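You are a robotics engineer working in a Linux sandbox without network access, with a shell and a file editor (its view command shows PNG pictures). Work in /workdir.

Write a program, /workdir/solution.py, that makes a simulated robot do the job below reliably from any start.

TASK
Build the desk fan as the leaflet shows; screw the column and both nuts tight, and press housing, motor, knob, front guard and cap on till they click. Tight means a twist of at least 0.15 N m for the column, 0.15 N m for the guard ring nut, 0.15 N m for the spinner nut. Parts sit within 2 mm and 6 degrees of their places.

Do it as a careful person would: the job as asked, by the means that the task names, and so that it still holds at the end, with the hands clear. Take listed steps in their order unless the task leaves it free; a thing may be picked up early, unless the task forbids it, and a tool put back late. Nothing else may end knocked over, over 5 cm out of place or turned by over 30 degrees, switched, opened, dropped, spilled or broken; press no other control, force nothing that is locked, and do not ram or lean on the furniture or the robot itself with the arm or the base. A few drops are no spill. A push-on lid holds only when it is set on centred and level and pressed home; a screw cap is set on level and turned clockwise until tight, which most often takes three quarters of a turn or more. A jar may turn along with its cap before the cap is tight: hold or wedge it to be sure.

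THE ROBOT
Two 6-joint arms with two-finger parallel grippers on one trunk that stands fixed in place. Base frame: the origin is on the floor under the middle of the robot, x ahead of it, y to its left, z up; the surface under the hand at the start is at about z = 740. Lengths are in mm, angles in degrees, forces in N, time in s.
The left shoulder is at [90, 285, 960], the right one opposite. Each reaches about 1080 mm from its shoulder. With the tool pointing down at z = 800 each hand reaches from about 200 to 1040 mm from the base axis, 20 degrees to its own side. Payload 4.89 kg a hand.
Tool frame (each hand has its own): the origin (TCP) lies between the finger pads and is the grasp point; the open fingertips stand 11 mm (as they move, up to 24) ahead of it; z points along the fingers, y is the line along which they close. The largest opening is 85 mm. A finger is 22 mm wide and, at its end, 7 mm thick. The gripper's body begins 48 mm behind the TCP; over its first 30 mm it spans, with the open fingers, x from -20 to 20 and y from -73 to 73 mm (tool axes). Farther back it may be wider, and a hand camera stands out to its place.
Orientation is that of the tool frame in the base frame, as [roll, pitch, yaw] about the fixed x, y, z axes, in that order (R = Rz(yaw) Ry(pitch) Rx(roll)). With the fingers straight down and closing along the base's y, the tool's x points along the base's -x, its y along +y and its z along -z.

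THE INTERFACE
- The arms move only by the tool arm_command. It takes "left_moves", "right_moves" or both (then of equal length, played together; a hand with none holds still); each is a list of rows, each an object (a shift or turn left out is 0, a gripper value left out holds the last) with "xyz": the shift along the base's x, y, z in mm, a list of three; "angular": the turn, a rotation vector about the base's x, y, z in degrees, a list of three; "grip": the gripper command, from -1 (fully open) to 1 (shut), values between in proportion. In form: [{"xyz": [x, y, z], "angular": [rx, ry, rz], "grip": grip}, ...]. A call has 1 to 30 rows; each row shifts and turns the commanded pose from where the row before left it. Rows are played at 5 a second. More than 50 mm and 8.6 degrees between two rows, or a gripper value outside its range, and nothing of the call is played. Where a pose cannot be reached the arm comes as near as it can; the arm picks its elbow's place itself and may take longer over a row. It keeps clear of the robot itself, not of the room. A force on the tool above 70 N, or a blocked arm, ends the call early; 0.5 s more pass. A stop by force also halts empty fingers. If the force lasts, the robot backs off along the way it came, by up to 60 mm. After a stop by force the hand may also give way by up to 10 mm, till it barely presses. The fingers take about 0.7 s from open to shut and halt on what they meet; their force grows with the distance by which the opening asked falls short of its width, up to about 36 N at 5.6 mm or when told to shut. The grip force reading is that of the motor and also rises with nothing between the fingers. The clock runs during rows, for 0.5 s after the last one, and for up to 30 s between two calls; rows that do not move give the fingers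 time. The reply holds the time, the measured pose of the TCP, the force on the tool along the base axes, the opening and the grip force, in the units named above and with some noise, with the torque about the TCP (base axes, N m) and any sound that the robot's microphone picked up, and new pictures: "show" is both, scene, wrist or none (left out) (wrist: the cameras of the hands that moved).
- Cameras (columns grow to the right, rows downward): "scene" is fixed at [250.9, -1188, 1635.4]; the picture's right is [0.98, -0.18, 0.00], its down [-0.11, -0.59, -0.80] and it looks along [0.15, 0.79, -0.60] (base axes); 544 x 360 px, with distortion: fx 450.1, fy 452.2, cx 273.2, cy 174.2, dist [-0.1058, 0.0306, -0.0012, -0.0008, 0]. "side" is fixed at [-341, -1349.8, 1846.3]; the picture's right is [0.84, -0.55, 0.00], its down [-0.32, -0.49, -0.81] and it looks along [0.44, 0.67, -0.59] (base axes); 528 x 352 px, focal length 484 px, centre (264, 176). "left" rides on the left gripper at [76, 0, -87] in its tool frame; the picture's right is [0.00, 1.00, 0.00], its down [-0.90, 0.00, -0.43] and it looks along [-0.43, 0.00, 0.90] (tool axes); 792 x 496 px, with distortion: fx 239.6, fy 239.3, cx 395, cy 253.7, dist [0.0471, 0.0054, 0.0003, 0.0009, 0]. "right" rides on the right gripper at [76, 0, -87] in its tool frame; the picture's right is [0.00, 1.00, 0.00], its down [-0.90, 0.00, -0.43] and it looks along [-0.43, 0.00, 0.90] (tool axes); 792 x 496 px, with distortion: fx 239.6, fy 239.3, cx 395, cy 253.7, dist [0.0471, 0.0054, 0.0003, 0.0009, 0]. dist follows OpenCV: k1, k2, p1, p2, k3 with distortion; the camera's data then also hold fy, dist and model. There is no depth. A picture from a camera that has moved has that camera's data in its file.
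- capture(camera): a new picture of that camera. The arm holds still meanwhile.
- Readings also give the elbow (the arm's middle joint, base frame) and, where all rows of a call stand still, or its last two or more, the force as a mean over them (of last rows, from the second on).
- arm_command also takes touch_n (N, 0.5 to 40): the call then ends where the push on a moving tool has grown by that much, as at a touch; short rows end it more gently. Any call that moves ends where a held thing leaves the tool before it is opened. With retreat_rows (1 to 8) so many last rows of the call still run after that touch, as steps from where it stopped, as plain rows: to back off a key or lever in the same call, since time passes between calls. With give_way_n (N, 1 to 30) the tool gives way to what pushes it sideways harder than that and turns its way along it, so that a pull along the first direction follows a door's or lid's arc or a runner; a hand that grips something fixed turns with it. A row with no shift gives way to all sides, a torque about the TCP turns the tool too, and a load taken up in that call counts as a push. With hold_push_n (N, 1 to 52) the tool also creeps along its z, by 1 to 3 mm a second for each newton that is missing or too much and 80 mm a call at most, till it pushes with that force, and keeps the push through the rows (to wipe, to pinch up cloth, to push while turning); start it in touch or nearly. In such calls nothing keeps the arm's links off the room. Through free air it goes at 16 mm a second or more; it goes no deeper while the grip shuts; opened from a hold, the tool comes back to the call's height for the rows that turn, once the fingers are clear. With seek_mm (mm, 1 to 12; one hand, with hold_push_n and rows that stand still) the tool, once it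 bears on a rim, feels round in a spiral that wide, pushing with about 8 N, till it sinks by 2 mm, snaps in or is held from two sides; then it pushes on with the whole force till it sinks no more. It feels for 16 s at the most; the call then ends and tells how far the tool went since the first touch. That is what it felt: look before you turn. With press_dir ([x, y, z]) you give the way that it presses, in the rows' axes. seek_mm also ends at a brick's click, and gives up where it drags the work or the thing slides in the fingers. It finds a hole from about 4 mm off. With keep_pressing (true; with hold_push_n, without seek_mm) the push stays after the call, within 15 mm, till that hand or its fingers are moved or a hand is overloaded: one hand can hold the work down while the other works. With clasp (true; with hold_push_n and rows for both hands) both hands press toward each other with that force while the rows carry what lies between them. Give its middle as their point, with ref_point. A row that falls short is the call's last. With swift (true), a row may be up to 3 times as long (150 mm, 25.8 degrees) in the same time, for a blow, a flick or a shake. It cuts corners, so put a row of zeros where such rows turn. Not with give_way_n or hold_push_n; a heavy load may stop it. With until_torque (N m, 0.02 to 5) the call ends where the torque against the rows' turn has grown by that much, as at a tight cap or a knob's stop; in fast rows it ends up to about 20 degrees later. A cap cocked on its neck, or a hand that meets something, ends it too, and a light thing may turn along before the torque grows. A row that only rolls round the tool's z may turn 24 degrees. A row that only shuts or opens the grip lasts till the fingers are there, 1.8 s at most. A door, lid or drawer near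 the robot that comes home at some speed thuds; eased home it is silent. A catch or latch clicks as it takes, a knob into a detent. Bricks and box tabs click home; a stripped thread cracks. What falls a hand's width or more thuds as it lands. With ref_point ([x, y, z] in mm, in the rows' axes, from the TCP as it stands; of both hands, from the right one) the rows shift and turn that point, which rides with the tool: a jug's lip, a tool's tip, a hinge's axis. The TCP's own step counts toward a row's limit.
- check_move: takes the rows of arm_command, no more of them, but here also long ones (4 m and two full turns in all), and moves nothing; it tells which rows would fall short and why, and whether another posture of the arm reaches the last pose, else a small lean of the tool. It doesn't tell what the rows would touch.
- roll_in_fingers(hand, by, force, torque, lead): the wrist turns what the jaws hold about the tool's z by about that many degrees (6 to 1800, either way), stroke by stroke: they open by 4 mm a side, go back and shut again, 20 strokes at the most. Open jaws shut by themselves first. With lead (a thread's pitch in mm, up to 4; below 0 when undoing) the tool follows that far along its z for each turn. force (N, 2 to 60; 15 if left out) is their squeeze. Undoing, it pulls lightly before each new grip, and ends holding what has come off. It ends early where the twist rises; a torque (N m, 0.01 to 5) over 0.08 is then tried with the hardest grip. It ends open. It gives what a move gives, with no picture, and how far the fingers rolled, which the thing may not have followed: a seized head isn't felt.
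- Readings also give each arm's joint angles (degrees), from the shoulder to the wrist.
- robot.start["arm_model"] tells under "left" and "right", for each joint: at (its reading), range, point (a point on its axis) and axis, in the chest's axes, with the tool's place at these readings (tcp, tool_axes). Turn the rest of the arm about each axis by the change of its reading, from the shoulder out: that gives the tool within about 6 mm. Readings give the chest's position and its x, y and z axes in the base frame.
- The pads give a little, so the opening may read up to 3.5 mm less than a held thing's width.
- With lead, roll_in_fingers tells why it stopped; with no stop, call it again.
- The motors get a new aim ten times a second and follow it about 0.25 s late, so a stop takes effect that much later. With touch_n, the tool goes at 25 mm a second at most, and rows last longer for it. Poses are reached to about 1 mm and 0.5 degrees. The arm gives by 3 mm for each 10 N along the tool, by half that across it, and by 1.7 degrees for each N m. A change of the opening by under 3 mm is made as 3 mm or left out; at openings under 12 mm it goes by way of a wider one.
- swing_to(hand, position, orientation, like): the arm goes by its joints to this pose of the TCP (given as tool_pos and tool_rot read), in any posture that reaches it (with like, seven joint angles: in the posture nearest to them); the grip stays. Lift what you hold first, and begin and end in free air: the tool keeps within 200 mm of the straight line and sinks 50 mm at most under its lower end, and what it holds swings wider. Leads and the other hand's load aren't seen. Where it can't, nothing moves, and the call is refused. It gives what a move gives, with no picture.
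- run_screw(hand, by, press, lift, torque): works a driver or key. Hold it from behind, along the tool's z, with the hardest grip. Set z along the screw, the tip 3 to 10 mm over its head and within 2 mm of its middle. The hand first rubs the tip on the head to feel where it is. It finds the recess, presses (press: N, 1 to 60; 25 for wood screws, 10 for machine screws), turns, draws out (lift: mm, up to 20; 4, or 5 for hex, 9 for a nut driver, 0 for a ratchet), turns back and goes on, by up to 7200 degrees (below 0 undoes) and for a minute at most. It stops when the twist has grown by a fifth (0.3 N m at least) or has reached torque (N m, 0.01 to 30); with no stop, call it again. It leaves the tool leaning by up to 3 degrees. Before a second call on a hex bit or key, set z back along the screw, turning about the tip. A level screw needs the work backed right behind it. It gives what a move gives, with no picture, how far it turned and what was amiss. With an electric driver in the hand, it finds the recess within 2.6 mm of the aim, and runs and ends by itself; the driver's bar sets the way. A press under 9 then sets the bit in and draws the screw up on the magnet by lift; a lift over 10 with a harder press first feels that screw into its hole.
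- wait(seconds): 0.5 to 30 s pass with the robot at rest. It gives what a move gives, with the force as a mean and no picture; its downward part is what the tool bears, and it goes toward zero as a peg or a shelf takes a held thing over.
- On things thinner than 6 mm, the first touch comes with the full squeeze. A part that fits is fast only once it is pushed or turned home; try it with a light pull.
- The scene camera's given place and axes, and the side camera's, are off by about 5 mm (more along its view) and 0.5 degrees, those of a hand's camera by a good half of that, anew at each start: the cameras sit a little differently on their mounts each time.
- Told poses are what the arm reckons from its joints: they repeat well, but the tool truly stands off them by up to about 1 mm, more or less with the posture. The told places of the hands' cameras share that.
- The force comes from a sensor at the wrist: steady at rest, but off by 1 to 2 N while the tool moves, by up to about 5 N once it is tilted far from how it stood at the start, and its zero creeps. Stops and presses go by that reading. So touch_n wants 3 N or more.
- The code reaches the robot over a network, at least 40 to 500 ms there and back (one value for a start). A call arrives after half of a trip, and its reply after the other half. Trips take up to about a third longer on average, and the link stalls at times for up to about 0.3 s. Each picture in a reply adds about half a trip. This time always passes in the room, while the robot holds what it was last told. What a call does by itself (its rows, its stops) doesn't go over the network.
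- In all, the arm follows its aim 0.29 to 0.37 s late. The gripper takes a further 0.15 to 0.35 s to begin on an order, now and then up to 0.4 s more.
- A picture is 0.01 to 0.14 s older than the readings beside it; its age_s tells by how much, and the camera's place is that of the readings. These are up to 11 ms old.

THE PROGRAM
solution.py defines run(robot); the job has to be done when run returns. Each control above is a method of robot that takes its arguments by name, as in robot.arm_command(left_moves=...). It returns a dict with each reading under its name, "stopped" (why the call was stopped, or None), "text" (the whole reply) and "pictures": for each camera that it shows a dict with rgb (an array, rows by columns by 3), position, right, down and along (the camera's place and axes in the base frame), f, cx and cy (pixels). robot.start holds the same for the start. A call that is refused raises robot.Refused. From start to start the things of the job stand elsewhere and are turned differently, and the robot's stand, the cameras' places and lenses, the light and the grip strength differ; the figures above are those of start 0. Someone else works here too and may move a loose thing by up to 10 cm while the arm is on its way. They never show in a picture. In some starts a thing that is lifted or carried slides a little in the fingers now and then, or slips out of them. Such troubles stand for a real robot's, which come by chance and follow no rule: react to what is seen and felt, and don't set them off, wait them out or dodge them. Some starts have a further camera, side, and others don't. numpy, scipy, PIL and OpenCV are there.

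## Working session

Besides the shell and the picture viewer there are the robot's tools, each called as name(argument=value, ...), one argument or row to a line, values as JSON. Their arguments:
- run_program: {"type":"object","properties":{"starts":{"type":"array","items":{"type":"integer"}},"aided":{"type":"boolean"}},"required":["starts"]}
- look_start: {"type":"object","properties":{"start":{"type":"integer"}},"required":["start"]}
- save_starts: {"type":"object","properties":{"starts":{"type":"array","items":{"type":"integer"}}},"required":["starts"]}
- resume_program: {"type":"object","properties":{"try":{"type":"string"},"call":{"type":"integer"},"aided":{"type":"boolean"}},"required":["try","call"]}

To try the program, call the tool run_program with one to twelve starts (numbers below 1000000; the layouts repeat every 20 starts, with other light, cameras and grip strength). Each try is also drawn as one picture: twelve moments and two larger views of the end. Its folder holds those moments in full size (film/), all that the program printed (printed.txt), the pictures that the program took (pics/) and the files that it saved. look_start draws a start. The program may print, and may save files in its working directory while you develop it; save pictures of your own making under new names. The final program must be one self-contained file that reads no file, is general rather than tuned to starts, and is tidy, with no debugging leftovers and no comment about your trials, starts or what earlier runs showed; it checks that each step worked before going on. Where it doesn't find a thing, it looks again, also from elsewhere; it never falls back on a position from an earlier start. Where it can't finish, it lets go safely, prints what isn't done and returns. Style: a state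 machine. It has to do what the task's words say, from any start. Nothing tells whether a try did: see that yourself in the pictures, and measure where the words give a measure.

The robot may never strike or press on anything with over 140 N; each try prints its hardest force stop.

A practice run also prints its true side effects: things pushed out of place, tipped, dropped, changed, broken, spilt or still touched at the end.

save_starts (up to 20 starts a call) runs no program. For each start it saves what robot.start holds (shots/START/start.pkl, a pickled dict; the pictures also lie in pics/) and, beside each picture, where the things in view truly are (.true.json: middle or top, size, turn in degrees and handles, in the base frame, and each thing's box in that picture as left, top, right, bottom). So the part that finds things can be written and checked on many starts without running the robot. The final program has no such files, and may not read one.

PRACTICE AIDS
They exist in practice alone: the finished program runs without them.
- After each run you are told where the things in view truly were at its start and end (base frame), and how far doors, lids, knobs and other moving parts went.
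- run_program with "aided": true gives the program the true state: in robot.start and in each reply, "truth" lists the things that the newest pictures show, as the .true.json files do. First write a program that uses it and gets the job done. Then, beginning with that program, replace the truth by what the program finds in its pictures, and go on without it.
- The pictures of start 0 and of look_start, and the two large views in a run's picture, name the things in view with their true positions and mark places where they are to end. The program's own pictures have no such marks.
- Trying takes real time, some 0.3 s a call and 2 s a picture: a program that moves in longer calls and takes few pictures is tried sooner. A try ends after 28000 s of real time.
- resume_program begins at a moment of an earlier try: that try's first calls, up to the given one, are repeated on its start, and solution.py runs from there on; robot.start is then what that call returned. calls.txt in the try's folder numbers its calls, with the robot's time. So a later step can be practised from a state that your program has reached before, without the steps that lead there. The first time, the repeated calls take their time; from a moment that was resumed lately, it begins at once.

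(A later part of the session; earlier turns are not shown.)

```bash
cd /workdir; cat src/d_arm.py src/e_plan.py
```

```text
# ---------------------------------------------------------------- the arms

class Setback(Exception):
    """Something did not go as it was meant to."""


@dataclass
class Load:
    """The part in a hand."""
    kind: Kind
    held: Pose              # in the tool's frame
    width: float


def hand_balls(gap):
    """Balls (x, y, z, radius in the tool's frame) that cover the gripper and its camera."""
    tip, inner = tip_ahead(gap), gap / 2
    balls = []
    for s in (-1, 1):
        balls += [(x, s * (inner + 3.5), tip - 3.5, 3.5) for x in (-8, 0, 8)]
        balls += [(x, s * (inner + 6.3), tip - back, 6.3) for x in (-5.5, 5.5) for back in (12, 22, 32)]
        balls += [(x, s * (inner + 15), tip - 50, 14) for x in (-5, 5)]
        balls += [(0, s * (30 + 0.27 * gap), -64, 22), (0, s * 20, -70, 24)]
        balls += [(82, s * 14, -100, 30)]
    balls += [(0, 0, z, 46) for z in (-105, -140, -175)] + [(48, 0, -125, 30)]
    return np.array(balls, float)


def fingers_down(at, yaw, tilt=0.0):
    """A pose of the tool that points down, tilted about the line along which the fingers close."""
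    return Pose(np.array(at, float), turn_z(yaw) @ FINGERS_DOWN @ turn([0, tilt, 0]))


def yaw_of(tool):
    return np.degrees(np.arctan2(-tool.axes[0, 1], tool.axes[1, 1]))


def backed_off(tool, distance):
    return tool.shifted(-distance * tool.axes[..., 2])


def hand_at(tools, gap, load=None):
    """For each pose of a row the balls that cover the hand and what it holds."""
    balls = hand_balls(gap)
    if load:
        balls = np.vstack([balls, np.c_[load.held.place(load.kind.hull), np.zeros(len(load.kind.hull))]])
    points = tools.place_each(balls[:, :3])
    return np.concatenate([points, np.broadcast_to(balls[:, 3:], points.shape[:-1] + (1,))], -1)


class Arm:
    """One arm: its readings, its kinematics, and its moves."""

    def __init__(self, robot, side):
        self.robot, self.side, self.eye = robot, side, Eye()
        self.load, self.clicked = None, False
        model = robot.start["arm_model"][side]
        chest = Pose(np.array(robot.start["chest position"], float), np.array(robot.start["chest axes"], float).T)
        self.used = [k for k, (low, high) in enumerate(model["range"]) if high > low]
        self.zero, self.range, points, axes = (np.array(model[k], float)[self.used]
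                                               for k in ("at", "range", "point", "axis"))
        self.points, self.axes = chest.place(points), axes @ chest.axes.T
        self.axes /= np.linalg.norm(self.axes, axis=1, keepdims=True)
        self.read(robot.start)
        self.home = self.pose
        self.outward = np.sign(self.points[0][1])
        self.park = fingers_down((430, 370 * self.outward, 1200), 0)
        self.parked = self.solve(self.park, spare=-1)

    def read(self, reply):
        self.pose = Pose(np.array(reply[self.side + "_tool_pos"], float),
                         Rotation.from_euler("xyz", reply[self.side + "_tool_rot"], degrees=True).as_matrix())
        self.joints = np.array(reply[self.side + "_joint angles"], float)[self.used]
        self.force = np.array(reply[self.side + "_force"], float)
        self.torque = np.array(reply[self.side + "_wrist_torque"], float)
        self.gap = float(reply[self.side + "_finger_gap"])

    # -- kinematics

    def chain(self, joints):
        """A point on each joint's axis, the axes, and the tool's pose."""
        at, axes, pivots, directions = np.zeros(3), np.eye(3), [], []
        for point, axis, change in zip(self.points, self.axes, joints - self.zero):
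            pivots.append(at + axes @ point)
            directions.append(axes @ axis)
            axes = axes @ turn(axis * change)
            at = pivots[-1] - axes @ point
        return np.array(pivots), np.array(directions), Pose(at, axes) @ self.home

    def solve(self, pose, near=None, spare=1.0):
        """Joint angles for a pose of the tool, or None; spare scales what is kept free of their ranges."""
        joints = (self.joints if near is None else near).copy()
        for _ in range(30):
            pivots, axes, tool = self.chain(joints)
            miss = np.r_[pose.at - tool.at, 200 * np.radians(rotation_vector(pose.axes @ tool.axes.T))]
            if length(miss) < 0.2:
                joints[5] = wrap(joints[5])
                inside = ((joints > self.range[:, 0] + spare * np.array([4, 4, 10, 4, 4, 8]))
                          & (joints < self.range[:, 1] - spare * np.array([6, 6, 6, 6, 6, 8])))
                return joints if inside.all() and length(pivots[4] - pivots[1]) > 160 + 15 * spare else None
            rates = np.c_[np.cross(axes, tool.at - pivots), 200 * axes]
            change = np.degrees(np.linalg.solve(rates @ rates.T + 25 * np.eye(6), rates @ miss))
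            joints += change * min(1, 25 / np.abs(change[:5]).max())
        return None

    def postures(self, poses, near=None, spare=1.0):
        """Joint angles for poses that follow each other, or None."""
        found = []
        for pose in poses:
            joints = self.solve(pose, found[-1] if found else near, spare)
            if joints is None or (found and abs(joints[5] - found[-1][5]) > 180):
                return None
            found.append(joints)
        return found

    def link_balls(self, joints):
        """Balls (x, y, z, radius) that cover the arm up to the wrist, and the tool's pose."""
        pivots, axes, tool = self.chain(joints)
        elbow = pivots[2] + axes[1] * ((pivots[1] - pivots[2]) @ axes[1])
        wrist = pivots[4] + axes[4] * ((pivots[5] - pivots[4]) @ axes[4])
        links = [(pivots[1], elbow, 7, 65), (pivots[2], pivots[3], 8, 60), (pivots[4], wrist, 3, 62)]
        return np.vstack([np.c_[np.linspace(a, b, count), np.full(count, radius)]
                          for a, b, count, radius in links]), tool

    def all_balls(self, joints):
        """The same with the hand's body."""
        links, tool = self.link_balls(joints)
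        hand = hand_at(tool, FULL_GAP)
        return np.vstack([links, hand[hand[:, 3] > 20]])

    # -- moves

    def send(self, rows, **options):
        """Plays rows. Gives the last reply; a stop that the options do not ask for is a setback."""
        for first in range(0, len(rows), 30):
            last = first + 30 >= len(rows)
            extras = {key: value for key, value in options.items() if last or key != "show"}
            reply = self.robot.arm_command(**{self.side + "_moves": rows[first:first + 30]}, **extras)
            self.read(reply)
            self.clicked |= "snap" in reply["text"]
            if reply["stopped"]:
                break
        stopped = reply["stopped"] or ""
        if self.load and ("left the tool" in stopped or self.gap < max(self.load.width - 5, 2.5)):
            name, self.load = self.load.kind.name, None
            raise Setback(f"the {name} slipped out of the fingers")
        if stopped and ("blocked" in stopped or not options.keys() & {"touch_n", "until_torque", "seek_mm"}):
            raise Setback(stopped)
        return reply

    def follow(self, poses, step=45.0, **options):
        """Moves straight from pose to pose, by at most step a row. Gives the last reply."""
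        rows = []
        for start, end in zip([self.pose, *poses], poses):
            shift, spin = end.at - start.at, rotation_vector(end.axes @ start.axes.T)
            count = int(np.ceil(max(length(shift) / step, length(spin) / 8.4) - 1e-4))
            rows += [{"xyz": (shift / count).tolist(), "angular": (spin / count).tolist()} for _ in range(count)]
        return self.send(rows or [{}], **options)

    def feel(self, poses, step, force):
        """Moves through the poses till the tool meets something; gives whether it did."""
        return bool(self.follow(poses, step, touch_n=force)["stopped"])

    def settle(self, pose, within=0.35):
        """Takes out what a move has left between the tool and the pose."""
        for _ in range(4):
            miss = pose.at - self.pose.at
            spin = rotation_vector(pose.axes @ self.pose.axes.T)
            if length(miss[:2]) < within and abs(miss[2]) < 3 * within and length(spin) < within:
                return
            if length(miss) > 25 or length(spin) > 6:
                break
            self.send([{"xyz": miss.tolist(), "angular": spin.tolist()}, {}])
        if length(pose.at - self.pose.at) > 2 + within:
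            raise Setback("the arm does not get to its place")

    def open(self, gap):
        self.load = None
        self.send([{"grip": float(np.clip(1 - 2 * gap / FULL_GAP, -1, 1))}])

    def shut_on(self, load):
        self.send([{"grip": 1.0}])
        if not max(load.width - 4, 3) < self.gap < load.width + 2:
            self.open(max(self.gap, load.width) + 8)
            raise Setback(f"the fingers did not close on the {load.kind.name}")
        self.load = load

    def unload(self):
        """Rises till the tool no longer presses."""
        for _ in range(5):
            if self.force[2] < 2:
                return
            self.send([{"xyz": [0, 0, self.force[2] / 3.2]}, {}, {}])

    def look(self):
        picture = self.send([{}], show="wrist")["pictures"][self.side]
        held = self.load.held.place(self.load.kind.hull) if self.load else None
        return View(self.eye, picture, self.pose, self.gap, held)


# ---------------------------------------------------------------- planning

def fitting_grips(kind):
    """The tool's poses on a part, in the part's frame, by which it can be fitted."""
    grip = kind.grip
    centred = not any(grip.tips[:2])
    spins = range(0, 360, 15 if centred or not kind.period else int(kind.period))
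    return row_of([upright(0, 0, 0, spin) @ fingers_down(grip.tips, 0) @ upright(0, 0, -tip_ahead(grip.width), flip)
                   for spin in spins for flip in ((0,) if centred else (0, 180))])


def pinches(kind, up):
    """The part's width, the way of closing and the points between the pads, for each way to pinch it."""
    level = unit(np.cross(UP, up + (1e-6, 0, 0)) * 1e6)
    for block in kind.blocks:
        half = np.array([block.a, block.b, (block.high - block.low) / 2])
        core = np.linspace(block.low, block.high, 9)[:, None] * UP
        if block.a:
            for way in np.eye(3):
                face = np.array(list(product((-1, -0.5, 0, 0.5, 1), repeat=3))) * half * (1 - way)
                yield 2 * half @ way, way, np.unique(face, axis=0) + core[4]
        elif block.solid and half[2] > 4 and 5 < block.radius < 30:
            for angle in range(0, 180, 15):
                yield 2 * block.radius, turn_z(angle) @ level, core
        elif kind is REAR_GUARD and block.solid and half[2] > 4:
            for angle in range(0, 360, 15):
                way = turn_z(angle) @ level
                yield block.radius - block.inner, way, core + way * (block.radius + block.inner) / 2


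def pinching(width, way, contact, approach):
    """Poses of the tool for a pinch from one side, and how deep the part then sits in the pads."""
    axes = np.c_[np.cross(way, approach), way, approach]
    offsets = np.array(list(product((0, -4, 4, -8, 8, -14, 14), (0,), (12, 8, 5, 2, -1, -4))), float)
    tips = contact.mean(0) + offsets @ axes.T
    x, _, z = np.moveaxis((contact - tips[:, None]) @ axes, -1, 0)
    bite = np.minimum(np.minimum(11 - np.abs(x), -z), 32 + z).max(1)
    return Pose(tips - tip_ahead(width) * approach, np.broadcast_to(axes, (len(tips), 3, 3))), bite


@dataclass
class Grasp:
    cost: float
    load: Load
    gap: float              # the opening on the way to the part
    pick: Pose              # of the tool
    up: np.ndarray = None   # the part's own way that is to point up when it is set aside


@dataclass
class Plan:
    """How an arm takes a part, and how it puts it into the fan or onto another place of the table."""
    arm: Arm
    thing: Thing
    load: Load
    gap: float
    pick: Pose
    put: Pose               # of the tool
    aside: Thing = None     # the part at that other place


class Bench:
    """What is known to be where, and the ways of the arms between it all."""

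    def __init__(self, arms):
        self.arms, self.room, self.fan, self.loose = arms, None, None, []
        self.shunned = []       # poses of the tool at which a grasp has failed

    def things(self, without=()):
        known = [self.fan, *self.loose, *(self.room.strangers if self.room else [])]
        return [thing for thing in known if thing is not None and thing not in without]

    # -- clearance

    def clearance(self, balls, without=(), table=True):
        """For each set of balls its least distance from the table, the room and the things."""
        points, radii = balls[..., :3], balls[..., 3]
        least = points[..., 2] - TABLE if table else np.full(radii.shape, 100.0)
        if self.room:
            least = np.minimum(least, self.room.distance(points) - 8)
        for thing in self.things(without):
            near = np.linalg.norm(points - thing.centre, axis=-1) < radii + thing.kind.reach + thing.kind.height / 2 + 30
            if near.any():
                least[near] = np.minimum(least[near], thing.distance(points[near]))
        return (least - radii).min(-1)

    def hand_clearance(self, tools, gap, load=None, without=()):
        return self.clearance(hand_at(row_of(tools), gap, load), without).min()

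    def links_are_clear(self, arm, postures, margin):
        return self.clearance(np.vstack([arm.link_balls(joints)[0] for joints in postures])) > margin

    def arms_are_apart(self, arm, postures, parked=False):
        """Whether the arm keeps clear of the other one where that is now, or else where it parks."""
        other = next(other for other in self.arms if other is not arm)
        theirs = other.all_balls(other.parked if parked else other.joints)
        mine = np.vstack([arm.all_balls(joints) for joints in postures])
        gaps = np.linalg.norm(mine[:, None, :3] - theirs[:, :3], axis=-1) - mine[:, 3:] - theirs[:, 3]
        return gaps.min() > (25 if parked else 10)

    def can_reach(self, arm, tools):
        postures = arm.postures(tools)
        return bool(postures) and self.links_are_clear(arm, postures, 6) and self.arms_are_apart(arm, postures, True)

    # -- ways

    def way_out(self, tool, gap, load=None, without=()):
        """The tool's pose, or one straight back from it or from the fan, above which all is free; or None."""
        if self.fan is None:
            return tool
        least = min(self.hand_clearance([tool], gap, load, without) - 1, 2)
        away = unit((tool.at - self.fan.middle) * (1, 1, 0)) + 0.15 * UP
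        for distance, way in product((0, 30, 60, 100, 150), (-tool.axes[:, 2], away)):
            out = tool.shifted(distance * way)
            tools = [tool.shifted(part * way) for part in range(0, distance, 10)]
            if self.hand_clearance(tools + [out.raised(rise) for rise in range(0, 260, 12)], gap, load, without) > least:
                return out
        return None

    def crossings(self, arm, start, end):
        """Ways from above one pose to above another, the best first.

        A load goes as low as is free and, where it can, between the things; an empty hand goes over them all.
        """
        first, last = (arm.solve(pose, spare=-1) for pose in (start, end))
        if first is None or last is None:
            return
        shares = np.linspace(0, 1, 61)
        axes = np.array([arm.chain(first + share * (last - first))[2].axes for share in shares])
        axes[[0, -1]] = start.axes, end.axes
        balls = hand_at(Pose(np.zeros((len(shares), 3)), axes), arm.gap, arm.load)
        under = -(balls[..., 2] - balls[..., 3]).min(-1)
        span = (end.at - start.at) * (1, 1, 0)
        side = np.cross(UP, unit(span + (1e-3, 0, 0)))
        bends = [(0.5, 0), *product((0.1, 0.3, 0.5, 0.7, 0.9), (-200, -150, -110, -70, -35, 35, 70, 110, 150, 200))]
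        paths, spans = [], []
        for along, aside in bends:
            corners = np.array([start.at, start.at + along * (end.at - start.at) + aside * side, end.at])
            stations = np.r_[0, np.cumsum(np.linalg.norm(np.diff(corners[:, :2], axis=0), axis=1) + 1e-3)]
            paths.append(np.transpose([np.interp(shares * stations[-1], stations, values) for values in corners.T]))
            spans.append(stations[-1])
        paths, spans = np.array(paths), np.array(spans)
        heights = np.maximum(TABLE + under + (12 if arm.load else 85),
                             Relief(self.room, self.things()).headroom(paths[..., :2], balls, 12))
        heights[:, [0, -1]] = np.maximum(heights[:, [0, -1]], (start.at[2], end.at[2]) if arm.load else 0)
        heights = np.minimum(np.maximum.accumulate(heights, 1), np.maximum.accumulate(heights[:, ::-1], 1)[:, ::-1])
        costs = spans + heights.max(1)
        if arm.load:
            fall = np.minimum(heights - under - TABLE, 90) + 200 * ~self.room.holds(paths, 25)
            costs += spans * fall.mean(1) / 15
        order, pace = np.argsort(costs), 30 if arm.load else 42
        swing = max(np.abs(last - first)[5], length(rotation_vector(end.axes @ start.axes.T)))
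        for rise, step, k in [*product((0, 50, 110, 180), (pace, 12), order[:3]), *product((0, 110, 220), (12,), order[3::2])]:
            stops = np.linspace(0, len(shares) - 1, int(max(spans[k] / step, swing / 8)) + 2)
            stops = np.unique(stops.round().astype(int))
            level = np.maximum(heights[k], min(heights[k, 0], heights[k, -1]) + rise)
            level = maximum_filter1d(level, 2 * np.diff(stops).max() + 1)
            if not arm.load and step == pace:
                level = np.maximum(level, paths[k, :, 2])
            yield [Pose(np.r_[paths[k, stop, :2], level[stop]], axes[stop]) for stop in stops]

    def route(self, arm, goal, into=()):
        """Poses that lead to the goal, or None; the last two come down on it, and may lead in between things."""
        start = self.way_out(arm.pose, arm.gap, arm.load) or arm.pose
        end = self.way_out(goal, arm.gap, arm.load, into) or goal
        for crossing in self.crossings(arm, start, end):
            postures = arm.postures([*crossing, end, goal], arm.joints, 0.2)
            if (postures and abs(postures[0][5] - arm.joints[5]) < 180 and self.links_are_clear(arm, postures, -4)
                    and self.hand_clearance(crossing, arm.gap, arm.load) > -4 and self.arms_are_apart(arm, postures)):
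                return [start, *crossing, end, goal]
        return None

    def free_turn(self, arm, way):
        """How far the wrist can turn about the upright tool: anticlockwise for way 1, else clockwise."""
        step = 10 * way * np.sign(arm.chain(arm.joints)[1][5] @ UP)
        for count in range(1, 36):
            if (abs(arm.joints[5] + count * step) > arm.range[5, 1] - 8
                    or self.hand_clearance([arm.pose.spun(10 * way * count)], arm.gap + 10, None, [self.fan]) < 5):
                break
        return 10 * (count - 1)

    def outlooks(self, arm, spot, yaw, distance, slant=0.0, spread=180):
        """Poses from which the arm's camera sees the spot.

        At best the tool points down at this yaw, and the camera looks so far aslant toward the fingers.
        """
        sight = turn([0, -slant, 0]) @ UP
        yaws = yaw + np.array(sorted(range(-spread, spread + 1, 20), key=abs))
        for tilt, more in ((0, 0), (0, 35), (0, 80), (20, 20), (40, 30), (0, 150), (40, 110)):
            for angle, sign in product(yaws, (1, -1) if tilt else (1,)):
                axes = fingers_down(spot, angle, sign * tilt).axes
                pose = Pose(spot - axes @ (CAMERA_IN_TOOL + (distance + more) * sight), axes)
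                if (axes[2] @ sight < -0.6 and self.hand_clearance([pose], arm.gap, arm.load) > 14
                        and self.can_reach(arm, [pose, pose.raised(20)]) and self.way_out(pose, arm.gap, arm.load)):
                    yield pose

    # -- grasps

    def openings(self, thing, on_part, width):
        """For poses of the tool on a thing: the opening to go there with, and a cost that is endless where none is free."""
        picks = thing.pose @ on_part
        gaps, costs = np.zeros(len(picks.at)), np.full(len(picks.at), np.inf)
        shut = hand_at(picks, width)
        open_yet = (self.clearance(shut, [thing], False) > 1) & ((shut[..., 2] - shut[..., 3]).min(-1) > TABLE + 1.4)
        for extra in (16, 9):
            gap, chosen = min(width + extra, FULL_GAP), np.flatnonzero(open_yet)
            balls = np.concatenate([hand_at(backed_off(picks[chosen], back), gap) for back in (0, 12, 25, 45)], 1)
            free = self.clearance(balls, [thing], False)
            good = (free > 2) & ((thing.distance(balls[..., :3]) - balls[..., 3]).min(-1) > 1)
            gaps[chosen[good]], open_yet[chosen[good]] = gap, False
            costs[chosen[good]] = 2 * (16 - extra) + 3 * np.maximum(10 - free[good], 0)
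        return gaps, costs

    def fitting_grasps(self, thing):
        on_part, width = fitting_grips(thing.kind), thing.kind.grip.width
        gaps, costs = self.openings(thing, on_part, width)
        return [Grasp(costs[k], Load(thing.kind, on_part[k].inverse(), width), gaps[k], thing.pose @ on_part[k])
                for k in np.flatnonzero(gaps)]

    def tidying_grasps(self, thing):
        """Grasps on a thing that lies anyhow, by which it can be set down as nearly upright as may be."""
        kind, up, found = thing.kind, thing.pose.axes[2], []
        for width, way, contact in pinches(kind, up):
            if abs(way @ up) > 0.5:
                continue
            across = np.cross(way, UP) if abs(way[2]) < 0.5 else np.array([1.0, 0, 0])
            stances = [np.cross(across, way), across, -across, np.cross(way, across)] if kind.tumbles else [UP]
            for lean, facing in product((0, -14, 14, -27, 27, -38, 38, -45, 45, -52, 52), (1, -1)):
                approach = turn(lean * way) @ unit(way * (way @ up) - up)
                on_part, bite = pinching(width, facing * way, contact, approach)
                shut = hand_at(on_part, width)
                ends = {}
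                for number, then_up in enumerate(stances):
                    height = (shut[..., :3] @ then_up - shut[..., 3]).min(-1) - (kind.hull @ then_up).min()
                    tilt = angle_between(-approach, then_up)
                    if tilt < 56 and (then_up[2] > -0.5 or kind is not MOTOR):
                        ends[number] = np.where((height > 1.4) & (bite > 3), 200 * (1 - then_up[2]) + tilt ** 2 / 100, np.inf)
                if not ends:
                    continue
                gaps, costs = self.openings(thing, on_part, width)
                costs += (angle_between(-approach, up) ** 2 / 100 + 60 * abs(way @ up) + 6 * np.maximum(8 - bite, 0)
                          + 0.5 * np.linalg.norm(on_part.at + (tip_ahead(width) - 7) * approach - contact.mean(0), axis=1))
                for number, then in ends.items():
                    k = np.argmin(costs + then)
                    if np.isfinite(costs[k] + then[k]):
                        found.append(Grasp(costs[k] + then[k], Load(kind, on_part[k].inverse(), width), gaps[k],
                                           thing.pose @ on_part[k], stances[number]))
        return found

    def reachable(self, grasps, thing, arms):
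        """The grasps that one of the arms can make, each with its arm, the best first."""
        def cost(option):
            arm, grasp = option
            swing, *likeness = (length(rotation_vector(grasp.pick.axes @ pose.axes.T)) for pose in [arm.pose, *self.shunned])
            return grasp.cost + swing / 30 + 40 * arms.index(arm) + sum(3 * max(40 - angle, 0) for angle in likeness)

        arms = [arm for arm in arms if length((thing.middle - arm.points[0])[:2]) < 1150]
        for arm, grasp in sorted(product(arms, grasps), key=cost):
            out = self.way_out(grasp.pick, grasp.load.width, grasp.load, [thing])
            if out and self.can_reach(arm, [backed_off(grasp.pick, 45), grasp.pick, out.raised(60)]):
                yield arm, grasp

    def seat_for(self, arm, load, step, near):
        """The tool's pose that puts the load into its seat, turned as little as need be from near."""
        seat = self.fan.pose @ step.seat(step.home)
        puts = [seat.spun(spin) @ load.held.inverse() for spin in range(0, 360, 360 if step.kind.period else 15)]
        wrist = arm.solve(near)

        def cost(put):
            cramped = max(3 - self.hand_clearance([put], load.width + 6), 0)
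            joints = arm.solve(put)
            return np.inf if joints is None else 400 * round(cramped) + (0 if wrist is None else abs(joints - wrist)[5])

        for put in sorted(puts, key=cost):
            tools = [put.raised(8), put.raised(step.entry - step.home + 30)]
            if self.hand_clearance(tools, load.width + 10, None, [self.fan]) > 4 and self.can_reach(arm, tools):
                return put
        return None

    def spot_for(self, arm, load, up, near, without=()):
        """The load, this way up, on a free and handy place of the table near a pose of the tool; or None."""
        rest = load.kind.resting(up)
        spots = np.array(list(product(np.arange(40, 460, 20) + self.room.front, np.arange(-480, 481, 20), [TABLE + 10])))
        free = np.min([self.room.distance(spots) - 50, spots[:, 0] - self.room.front - 10,
                       np.linalg.norm((spots - self.fan.middle)[:, :2], axis=1) - self.fan.kind.reach - 0.3 * self.fan.kind.height]
                      + [np.linalg.norm(spots[:, None, :2] - thing.hull()[:, :2], axis=-1).min(1)
                         for thing in self.things(without)], axis=0)
        free -= np.linalg.norm(rest.place(load.kind.hull)[:, :2], axis=1).max()
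        reach = np.linalg.norm((spots - arm.points[0])[:, :2], axis=1)
        cost = np.linalg.norm(spots - near.at, axis=1) - 8 * np.minimum(free, 45)
        usable = np.flatnonzero((free > 14) & (reach > 380) & (reach < 760))
        handy = (k for k in usable[np.argsort(cost[usable])]
                 if self.can_reach(arm, [fingers_down(spots[k] + (0, y, 20), 0) for y in (-30, 30)]))
        wrist = arm.solve(near, spare=-1)
        for k in islice(handy, 0, 45, 3):
            options = []
            for yaw in range(0, 360, 20):
                pose = upright(*spots[k, :2], TABLE, yaw) @ rest
                put = pose @ load.held.inverse()
                tools = [put.raised(8), backed_off(put, 50), put.raised(50)]
                top = np.degrees(np.arctan2(*pose.axes[1::-1, 2]))
                righting = [fingers_down(put.at, top + flip, tilt) for flip, tilt in ((0, 45), (180, -45))]
                if (self.hand_clearance(tools, load.width + 14, None, without) > 6 and self.can_reach(arm, tools)
                        and (abs(up[2]) > 0.5 or any(self.can_reach(arm, [tool, backed_off(tool, 50)]) for tool in righting))):
                    options.append((0 if wrist is None else np.abs(arm.solve(tools[0]) - wrist).max(), yaw, pose))
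            if options:
                return Thing(load.kind, min(options)[2])
        return None

    def plans(self, thing, step, arms):
        """Ways to get the part into the fan, or else to a place or a stance from which that works."""
        if thing.stands:
            for arm, grasp in self.reachable(self.fitting_grasps(thing), thing, arms):
                put = self.seat_for(arm, grasp.load, step, grasp.pick)
                if put:
                    yield Plan(arm, thing, grasp.load, grasp.gap, grasp.pick, put)
        for arm, grasp in islice(self.reachable(self.tidying_grasps(thing), thing, arms), 8):
            aside = self.spot_for(arm, grasp.load, grasp.up, grasp.pick, [thing])
            if aside:
                yield Plan(arm, thing, grasp.load, grasp.gap, grasp.pick, aside.pose @ grasp.load.held.inverse(), aside)
```

```bash
cd /workdir; cat src/f_job.py
```

```text
# ---------------------------------------------------------------- the job

class Job:
    """The state machine. Each state is a method that returns the next one."""

    SETBACKS_A_STEP = 9
    SURVEY = [(440, 340), (580, 340), (720, 340), (720, 110), (580, 110), (440, 110)]
    SURVEY_HEIGHT = 1040.0

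    def __init__(self, robot):
        self.robot = robot
        self.arms = [Arm(robot, side) for side in SIDES]
        self.bench = Bench(self.arms)
        self.calibrated = False
        self.fan_seen_by = None
        self.plan = None
        self.gripped = None         # the view of the part when the fingers had closed on it
        self.begin_step(0)

    def begin_step(self, done):
        self.done = done            # steps of the leaflet
        self.setbacks = self.moves_aside = 0
        self.bench.shunned = []
        self.leads = []             # places where the step's part may be
        self.fixed = False          # whether the part has clicked or is tight

    @property
    def step(self):
        return STEPS[self.done]

    @property
    def seat(self):
        return self.bench.fan.pose @ self.step.seat(self.step.home)

    def run(self):
        state = self.set_up
        while state:
            try:
                state = state()
            except (Setback, self.robot.Refused) as setback:
                print(f"{state.__name__}: {setback}")
                self.setbacks += 1
                state = self.recover if self.setbacks <= self.SETBACKS_A_STEP else self.finish

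    # -- helpers

    def arms_for(self, place):
        return sorted(self.arms, key=lambda arm: abs(arm.points[0][1] - place[1]))

    def travel(self, arm, goals, into=()):
        """Goes to the first goal that has a free way; feelingly where that leads down in between things."""
        route = next(filter(None, (self.bench.route(arm, goal, into) for goal in islice(goals, 0, 24, 2))), None)
        if route is None:
            raise Setback(f"the {arm.side} hand has no free way")
        goal = route[-1]
        feelingly = bool(into) and length(route[-3].at - goal.at) > 8
        arm.follow(route[:-2] if feelingly else route)
        if feelingly and arm.feel(route[-2:], 5, 5):
            raise Setback("something is in the way")
        if length(goal.at - arm.pose.at) > 3 or length(rotation_vector(goal.axes @ arm.pose.axes.T)) > 2:
            arm.settle(goal, 1.0)

    def park(self, arm):
        if length(arm.park.at - arm.pose.at) > 10:
            self.travel(arm, [arm.park])

    def make_room_for(self, arm):
        for other in self.arms:
            if other is not arm:
                self.park(other)

    def survey(self):
        """Pictures of the whole table from above, by both hands."""
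        views = []
        for arm in self.arms:
            self.make_room_for(arm)
            arm.open(FULL_GAP)
            for x, y in self.SURVEY:
                place = fingers_down((x, arm.outward * y, self.SURVEY_HEIGHT), 0)
                if self.bench.hand_clearance([place], FULL_GAP) > 10:
                    self.travel(arm, [place])
                    views.append(arm.look())
        return views

    def take_stock(self, views):
        """Finds the fan and the parts that are still loose."""
        bench, kinds = self.bench, [step.kind for step in STEPS[self.done:]]
        chart = bench.room.chart(views)
        if self.calibrated:
            fan, = find_parts(chart, bench.room, [bench.fan.kind], near=bench.fan.middle)
            if fan and length(fan.middle - bench.fan.middle) > 6:
                bench.fan = fan
            loose = find_parts(chart, bench.room, kinds, [bench.fan])
        else:
            bench.fan, *loose = find_parts(chart, bench.room, [fan_after(0)] + kinds)
        bench.loose, self.fan_seen_by = [thing for thing in loose if thing], None
        if bench.fan is None:
            raise Setback("the fan's base is not to be seen")

    def look_down(self, arm, thing, yaw, distance=145.0):
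        heights = thing.kind.outline.points[:, 2]
        spot = thing.middle + max(heights.mean(), np.percentile(heights, 80)) * UP
        self.travel(arm, self.bench.outlooks(arm, spot, yaw, distance))
        return arm.look()

    def look_round(self, spot):
        """Views of a spot from all round."""
        views, (first, second) = [], self.arms_for(spot)
        at_work = first.pose.at[2] > 1150 > second.pose.at[2] and abs(spot[1]) < 150
        for arm in (second, first) if at_work else (first, second):
            arm.open(FULL_GAP)
            bearing = np.degrees(np.arctan2(*(spot - arm.points[0])[1::-1]))
            self.make_room_for(arm)
            for yaw in np.linspace(-140, 140, 5)[::1 if wrap(yaw_of(arm.pose) - bearing) < 0 else -1]:
                for pose in islice(self.bench.outlooks(arm, spot, bearing + yaw, 205, 27, 40), 0, 12, 3):
                    if self.bench.route(arm, pose):
                        self.travel(arm, [pose])
                        views.append(arm.look())
                        break
            if len(views) > 2:
                break
        return views

    def examine(self, arm, thing, yaw):
        """The upright thing as the hand's camera sees it from straight above, and that view."""
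        misses = 0
        for _ in range(4):
            view = self.look_down(arm, thing, yaw + 100 * misses)
            found = locate(view, thing)
            if found and length(found.middle - thing.middle) < 6:
                return found, view
            thing, misses = found or thing, misses + (found is None)
            if misses == 2:
                break
        raise Setback(f"the {thing.kind.name} is not where it was")

    def first_plan(self, thing, arms):
        return next(self.bench.plans(thing, self.step, arms), None)

    def height_of_load(self):
        return (self.plan.arm.pose @ self.plan.load.held).at[2] - TABLE

    def is_fast(self, arm):
        """Whether the held part stays in the fan under a light pull."""
        arm.unload()
        pull = -arm.send([{"xyz": [0, 0, 2.2]}, {}, {}, {}])[arm.side + "_force"][2]
        arm.send([{"xyz": [0, 0, -2.2 + max(pull, 0) / 3.2]}])
        return pull > 3

    def set_down(self, arm, aside):
        """Puts the held part on the table."""
        put = aside.pose @ arm.load.held.inverse()
        self.travel(arm, [put.raised(12)])
        arm.feel([put.raised(-6)], 2.5, 4)
        if arm.pose.at[2] > put.at[2] + 11:
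            self.bench.room.strangers.append(Thing(STRANGER, upright(*aside.middle)))
            raise Setback("the place on the table is not free")
        arm.unload()
        arm.open(arm.load.width + 14)
        arm.follow([backed_off(arm.pose, 50)], 20)
        self.leads, self.plan = [aside.centre], None

    # -- states

    def set_up(self):
        """Learns the room, each camera's mount, and where the parts are."""
        self.bench = Bench(self.arms)
        for arm in self.arms:
            arm.follow([arm.pose.raised(max(self.SURVEY_HEIGHT + 20 - arm.pose.at[2], 0))])
        views = self.survey()
        room = self.bench.room = Room.seen_in(views)
        table = np.array(list(product(np.arange(30, 400, 12) + room.front, range(-450, 450, 12), [TABLE])))
        for arm in self.arms:
            arm.eye.learn_grey([view for view in views if view.eye is arm.eye], table)
        self.take_stock(views)
        for arm in self.arms[::-1]:
            self.calibrate(arm)
        self.take_stock(views)
        self.calibrated = True
        return self.choose

    def calibrate(self, arm):
        """Corrects the camera's mount from views of the base at several turns of the wrist."""
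        self.make_room_for(arm)
        fan, views, starts = self.bench.fan, [], []
        bearing = np.degrees(np.arctan2(*(fan.middle - arm.points[0])[1::-1]))
        for yaw, distance in zip(range(-150, 151, 60), (150, 230) * 3):
            view = self.look_down(arm, fan, bearing + yaw, distance)
            found = locate(view, fan, 20)
            if found:
                views.append(view)
                starts.append(found.pose)
        if len(views) < 4:
            raise Setback("the fan's base is not where it was")
        if fit_outline(views, fan.kind.outline, starts[0], (6, 4, 2, 1.5), eye=arm.eye, starts=starts).support < 0.5:
            arm.eye.mount = np.zeros(6)
            raise Setback("the views of the fan's base do not agree")

    def search(self):
        """Looks the whole table over again."""
        self.take_stock(self.survey())
        bench = self.bench
        self.leads = [thing.centre for thing in bench.loose if thing.kind is self.step.kind] + [self.seat.at]
        return self.study

    def study(self):
        """Looks from all round at a place where the part may be, to learn how it lies."""
        if not self.leads:
            raise Setback(f"the {self.step.kind.name} is not to be found")
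        bench, kind, spot = self.bench, self.step.kind, self.leads.pop(0)
        views = self.look_round(spot)
        bench.loose = [thing for thing in bench.loose if thing.kind is not kind or length(thing.centre - spot) > 10]
        thing = find_pose(views, kind, spot, bench.room, bench.things())
        if thing is None:
            return self.study
        bench.loose.insert(0, thing)
        self.leads = [thing.centre] if length(thing.centre - spot) > 50 else []
        return self.study if self.leads else self.choose

    def choose(self):
        """Picks the next part of the leaflet, and the arm for it."""
        if self.done == len(STEPS):
            return self.finish
        for thing in self.bench.loose:
            if thing.kind is self.step.kind:
                if not thing.stands and not thing.studied:
                    self.leads = [thing.centre]
                    return self.study
                self.plan = self.first_plan(thing, self.arms_for(thing.middle))
                if self.plan and self.moves_aside < 6:
                    return self.inspect if thing.stands else self.pick
        raise Setback(f"no {self.step.kind.name} is in sight and in reach")

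    def inspect(self):
        """Measures the fan and the part with the hand that is to join them."""
        arm, thing = self.plan.arm, self.plan.thing
        self.make_room_for(arm)
        arm.open(self.plan.gap)
        if self.fan_seen_by is not arm and not self.plan.aside:
            self.bench.fan, self.fan_seen_by = self.examine(arm, self.bench.fan, yaw_of(self.plan.put))[0], arm
        thing.pose = self.examine(arm, thing, yaw_of(self.plan.pick))[0].pose
        plan = self.first_plan(thing, [arm])
        if plan is None:
            self.moves_aside += 1
            return self.choose
        self.plan = plan
        return self.pick

    def pick(self):
        plan, arm = self.plan, self.plan.arm
        self.make_room_for(arm)
        if abs(arm.gap - plan.gap) > 2:
            arm.open(plan.gap)
        approach = plan.pick.axes[:, 2]
        depth = ((plan.pick.at - plan.thing.hull()) @ approach).max() + tip_ahead(plan.load.width)
        hover = backed_off(plan.pick, min(depth + 14, 70))
        self.travel(arm, [hover], [self.bench.fan] if plan.thing.overlaps(self.bench.fan) else [])
        arm.settle(hover, 0.6)
        if arm.feel([plan.pick], 5, 5):
            arm.follow([backed_off(arm.pose, 2)])
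            if length(arm.pose.at - plan.pick.at) > 4.5:
                raise Setback(f"the fingers met something on the way to the {plan.thing.kind.name}")
        arm.shut_on(plan.load)
        slack = arm.pose.local(plan.thing.pose.at) - plan.load.held.at
        plan.load.held = plan.load.held.shifted(slack * (1, 0, 1))
        self.bench.loose.remove(plan.thing)
        if plan.aside:
            return self.move_aside
        self.gripped = arm.look()
        return self.carry

    def move_aside(self):
        """Stands the part where it can be taken from straight above, or turns it nearer to that."""
        self.moves_aside += 1
        self.set_down(self.plan.arm, self.plan.aside)
        return self.study

    def carry(self):
        """Brings the part over its seat, and checks the hold and the fan's place there."""
        plan, arm, step, fan = self.plan, self.plan.arm, self.step, self.bench.fan
        for fan_checked in (False, True):
            plan.put = self.bench.seat_for(arm, plan.load, step, plan.put)
            if plan.put is None:
                raise Setback(f"the seat of the {step.kind.name} is out of reach")
            self.travel(arm, [plan.put.raised(step.entry - step.home + 5)], [self.bench.fan])
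            view = arm.look()
            if has_slid(self.gripped, view):
                raise Setback(f"the {step.kind.name} has slid in the fingers")
            fit = fit_outline([view], fan.kind.outline, fan.pose)
            if fan_checked or (fit.in_sight > 0.1 and fit.support > 0.5 and length(fit.pose.at - fan.pose.at) < 2.5):
                return self.insert
            found = self.examine(arm, fan, yaw_of(plan.put))[0]
            if length(found.middle - fan.middle) > 1.2:
                self.bench.fan = found

    def insert(self):
        """Lowers the part into its seat, feeling for the way in where it catches."""
        plan, arm, step = self.plan, self.plan.arm, self.step
        arm.clicked = False
        arm.settle(plan.put.raised(self.height_of_load() - step.home))
        for help_in in ({}, {"seek_mm": 4}, {}, {"seek_mm": 5}, None):
            sink = self.height_of_load() - step.start + (0.5 if step.kind is REAR_GUARD else 3)
            arm.feel([arm.pose.raised(-sink)], 3, 4)
            if self.height_of_load() < step.start + 3:
                return {"lay": self.release, "click": self.press, "screw": self.screw}[step.fixing]
            if help_in and has_slid(self.gripped, arm.look()):
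                raise Setback(f"the {step.kind.name} has slid in the fingers")
            if help_in is not None:
                arm.send([{}] * 4, hold_push_n=8, **help_in)
                arm.unload()
        raise Setback(f"the {step.kind.name} does not go into its seat")

    def press(self):
        arm = self.plan.arm
        for force in (18, 28, 38):
            if not arm.clicked:
                arm.send([{}] * 6, hold_push_n=force)
        if not arm.clicked and not self.is_fast(arm):
            raise Setback(f"the {self.step.kind.name} does not click")
        return self.release

    def wind_back(self):
        """Lets go of the nut, turns the wrist back as far as is free, and grips again."""
        arm, load, grip = self.plan.arm, self.plan.load, self.step.kind.grip
        nut = arm.pose @ load.held
        arm.unload()
        arm.open(load.width + 10)
        arm.send([{"angular": [0, 0, 20]}] * (self.bench.free_turn(arm, 1) // 20) + [{}])
        arm.settle(fingers_down(nut.at + (grip.tips[2] + tip_ahead(grip.width)) * UP, yaw_of(arm.pose)), 0.6)
        arm.shut_on(load)
        load.held = upright(0, 0, arm.pose.at[2] - nut.at[2]) @ Pose(np.zeros(3), load.held.axes)

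    def turn_on(self, pace, push, torque):
        """One clockwise stroke; gives whether the twist grew to torque."""
        arm = self.plan.arm
        rows = [{"angular": [0, 0, -pace]}] * min(self.bench.free_turn(arm, -1) // pace, 30)
        return bool(rows and arm.send(rows, hold_push_n=push, until_torque=torque)["stopped"])

    def screw(self):
        """Runs the thread down till it bears."""
        for _ in range(16):
            if self.bench.free_turn(self.plan.arm, -1) < 120:
                self.wind_back()
            if self.turn_on(10, 8, 0.13) and self.height_of_load() < self.step.home + 2:
                return self.tighten
        raise Setback(f"the {self.step.kind.name} does not run down its thread")

    def tighten(self):
        for torque in (0.24, 0.24, 0.2, 0.2):
            self.wind_back()
            if self.turn_on(4, 14, torque):
                return self.release
        raise Setback(f"the {self.step.kind.name} does not get tight")

    def release(self):
        arm = self.plan.arm
        self.fixed = True
        arm.unload()
        arm.open(arm.load.width + (6 if self.step.kind is WEIGHT else 10))
        arm.follow([arm.pose.raised(30)], 12)
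        return self.verify

    def verify(self):
        """Looks whether the fan shows the part in its seat."""
        arm, bench, seated = self.plan.arm, self.bench, Thing(self.step.kind, self.seat)
        bench.loose.append(seated)
        try:
            fan, view = self.examine(arm, Thing(fan_after(self.done + 1), bench.fan.pose), yaw_of(arm.pose))
        finally:
            bench.loose.remove(seated)
        if colour_share(view, seated, seated.kind.filled) < 0.3:
            raise Setback(f"the {seated.kind.name} does not show in its seat")
        bench.fan, self.fan_seen_by, self.plan = fan, arm, None
        self.begin_step(self.done + 1)
        return self.choose

    def recover(self):
        """Frees the hands, and starts to look for the part."""
        reply = self.robot.wait(seconds=1.5)
        for arm in self.arms:
            arm.read(reply)
        if not self.calibrated:
            return self.set_up
        if self.plan is None:
            return self.search
        plan, arm, bench = self.plan, self.plan.arm, self.bench
        part = Thing(plan.load.kind, arm.pose @ plan.load.held)
        if plan.thing in bench.loose:
            part = plan.thing
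            bench.shunned.append(plan.pick)
        over_fan = length(part.middle - bench.fan.middle) < 75
        in_fan = over_fan and not plan.aside and self.height_of_load() < self.step.entry
        self.fan_seen_by = None
        if arm.load and not (in_fan and self.step.fixing != "lay" and self.is_fast(arm)):
            if in_fan:
                arm.follow([arm.pose.raised(self.step.entry + 8 - self.height_of_load())], 8)
            aside = bench.spot_for(arm, arm.load, plan.aside.pose.axes[2] if plan.aside else UP, arm.pose)
            if aside is None:
                raise Setback(f"there is no place for the {arm.load.kind.name}")
            self.set_down(arm, aside)
            return self.study
        arm.unload()
        arm.open(max(plan.load.width + 8, arm.gap))
        if arm.pose.at[2] < self.SURVEY_HEIGHT:
            arm.follow([backed_off(arm.pose, 40)], 10)
        self.leads, self.plan = [part.middle + 15 * UP], None
        if length(part.middle - bench.fan.middle) < 130 and self.done > 6:
            self.leads.insert(0 if over_fan else 1, self.seat.at + 15 * UP)
        return self.study

    def finish(self):
        """Takes the hands clear and tells what is not done."""
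        for arm in self.arms:
            try:
                self.park(arm)
            except (Setback, self.robot.Refused) as setback:
                print(f"the {arm.side} hand stays where it is: {setback}")
        missing = [step.kind.name for step in STEPS[self.done:]]
        print("not fitted: " + ", ".join(missing) if missing else "the fan is built")


def run(robot):
    Job(robot).run()
```

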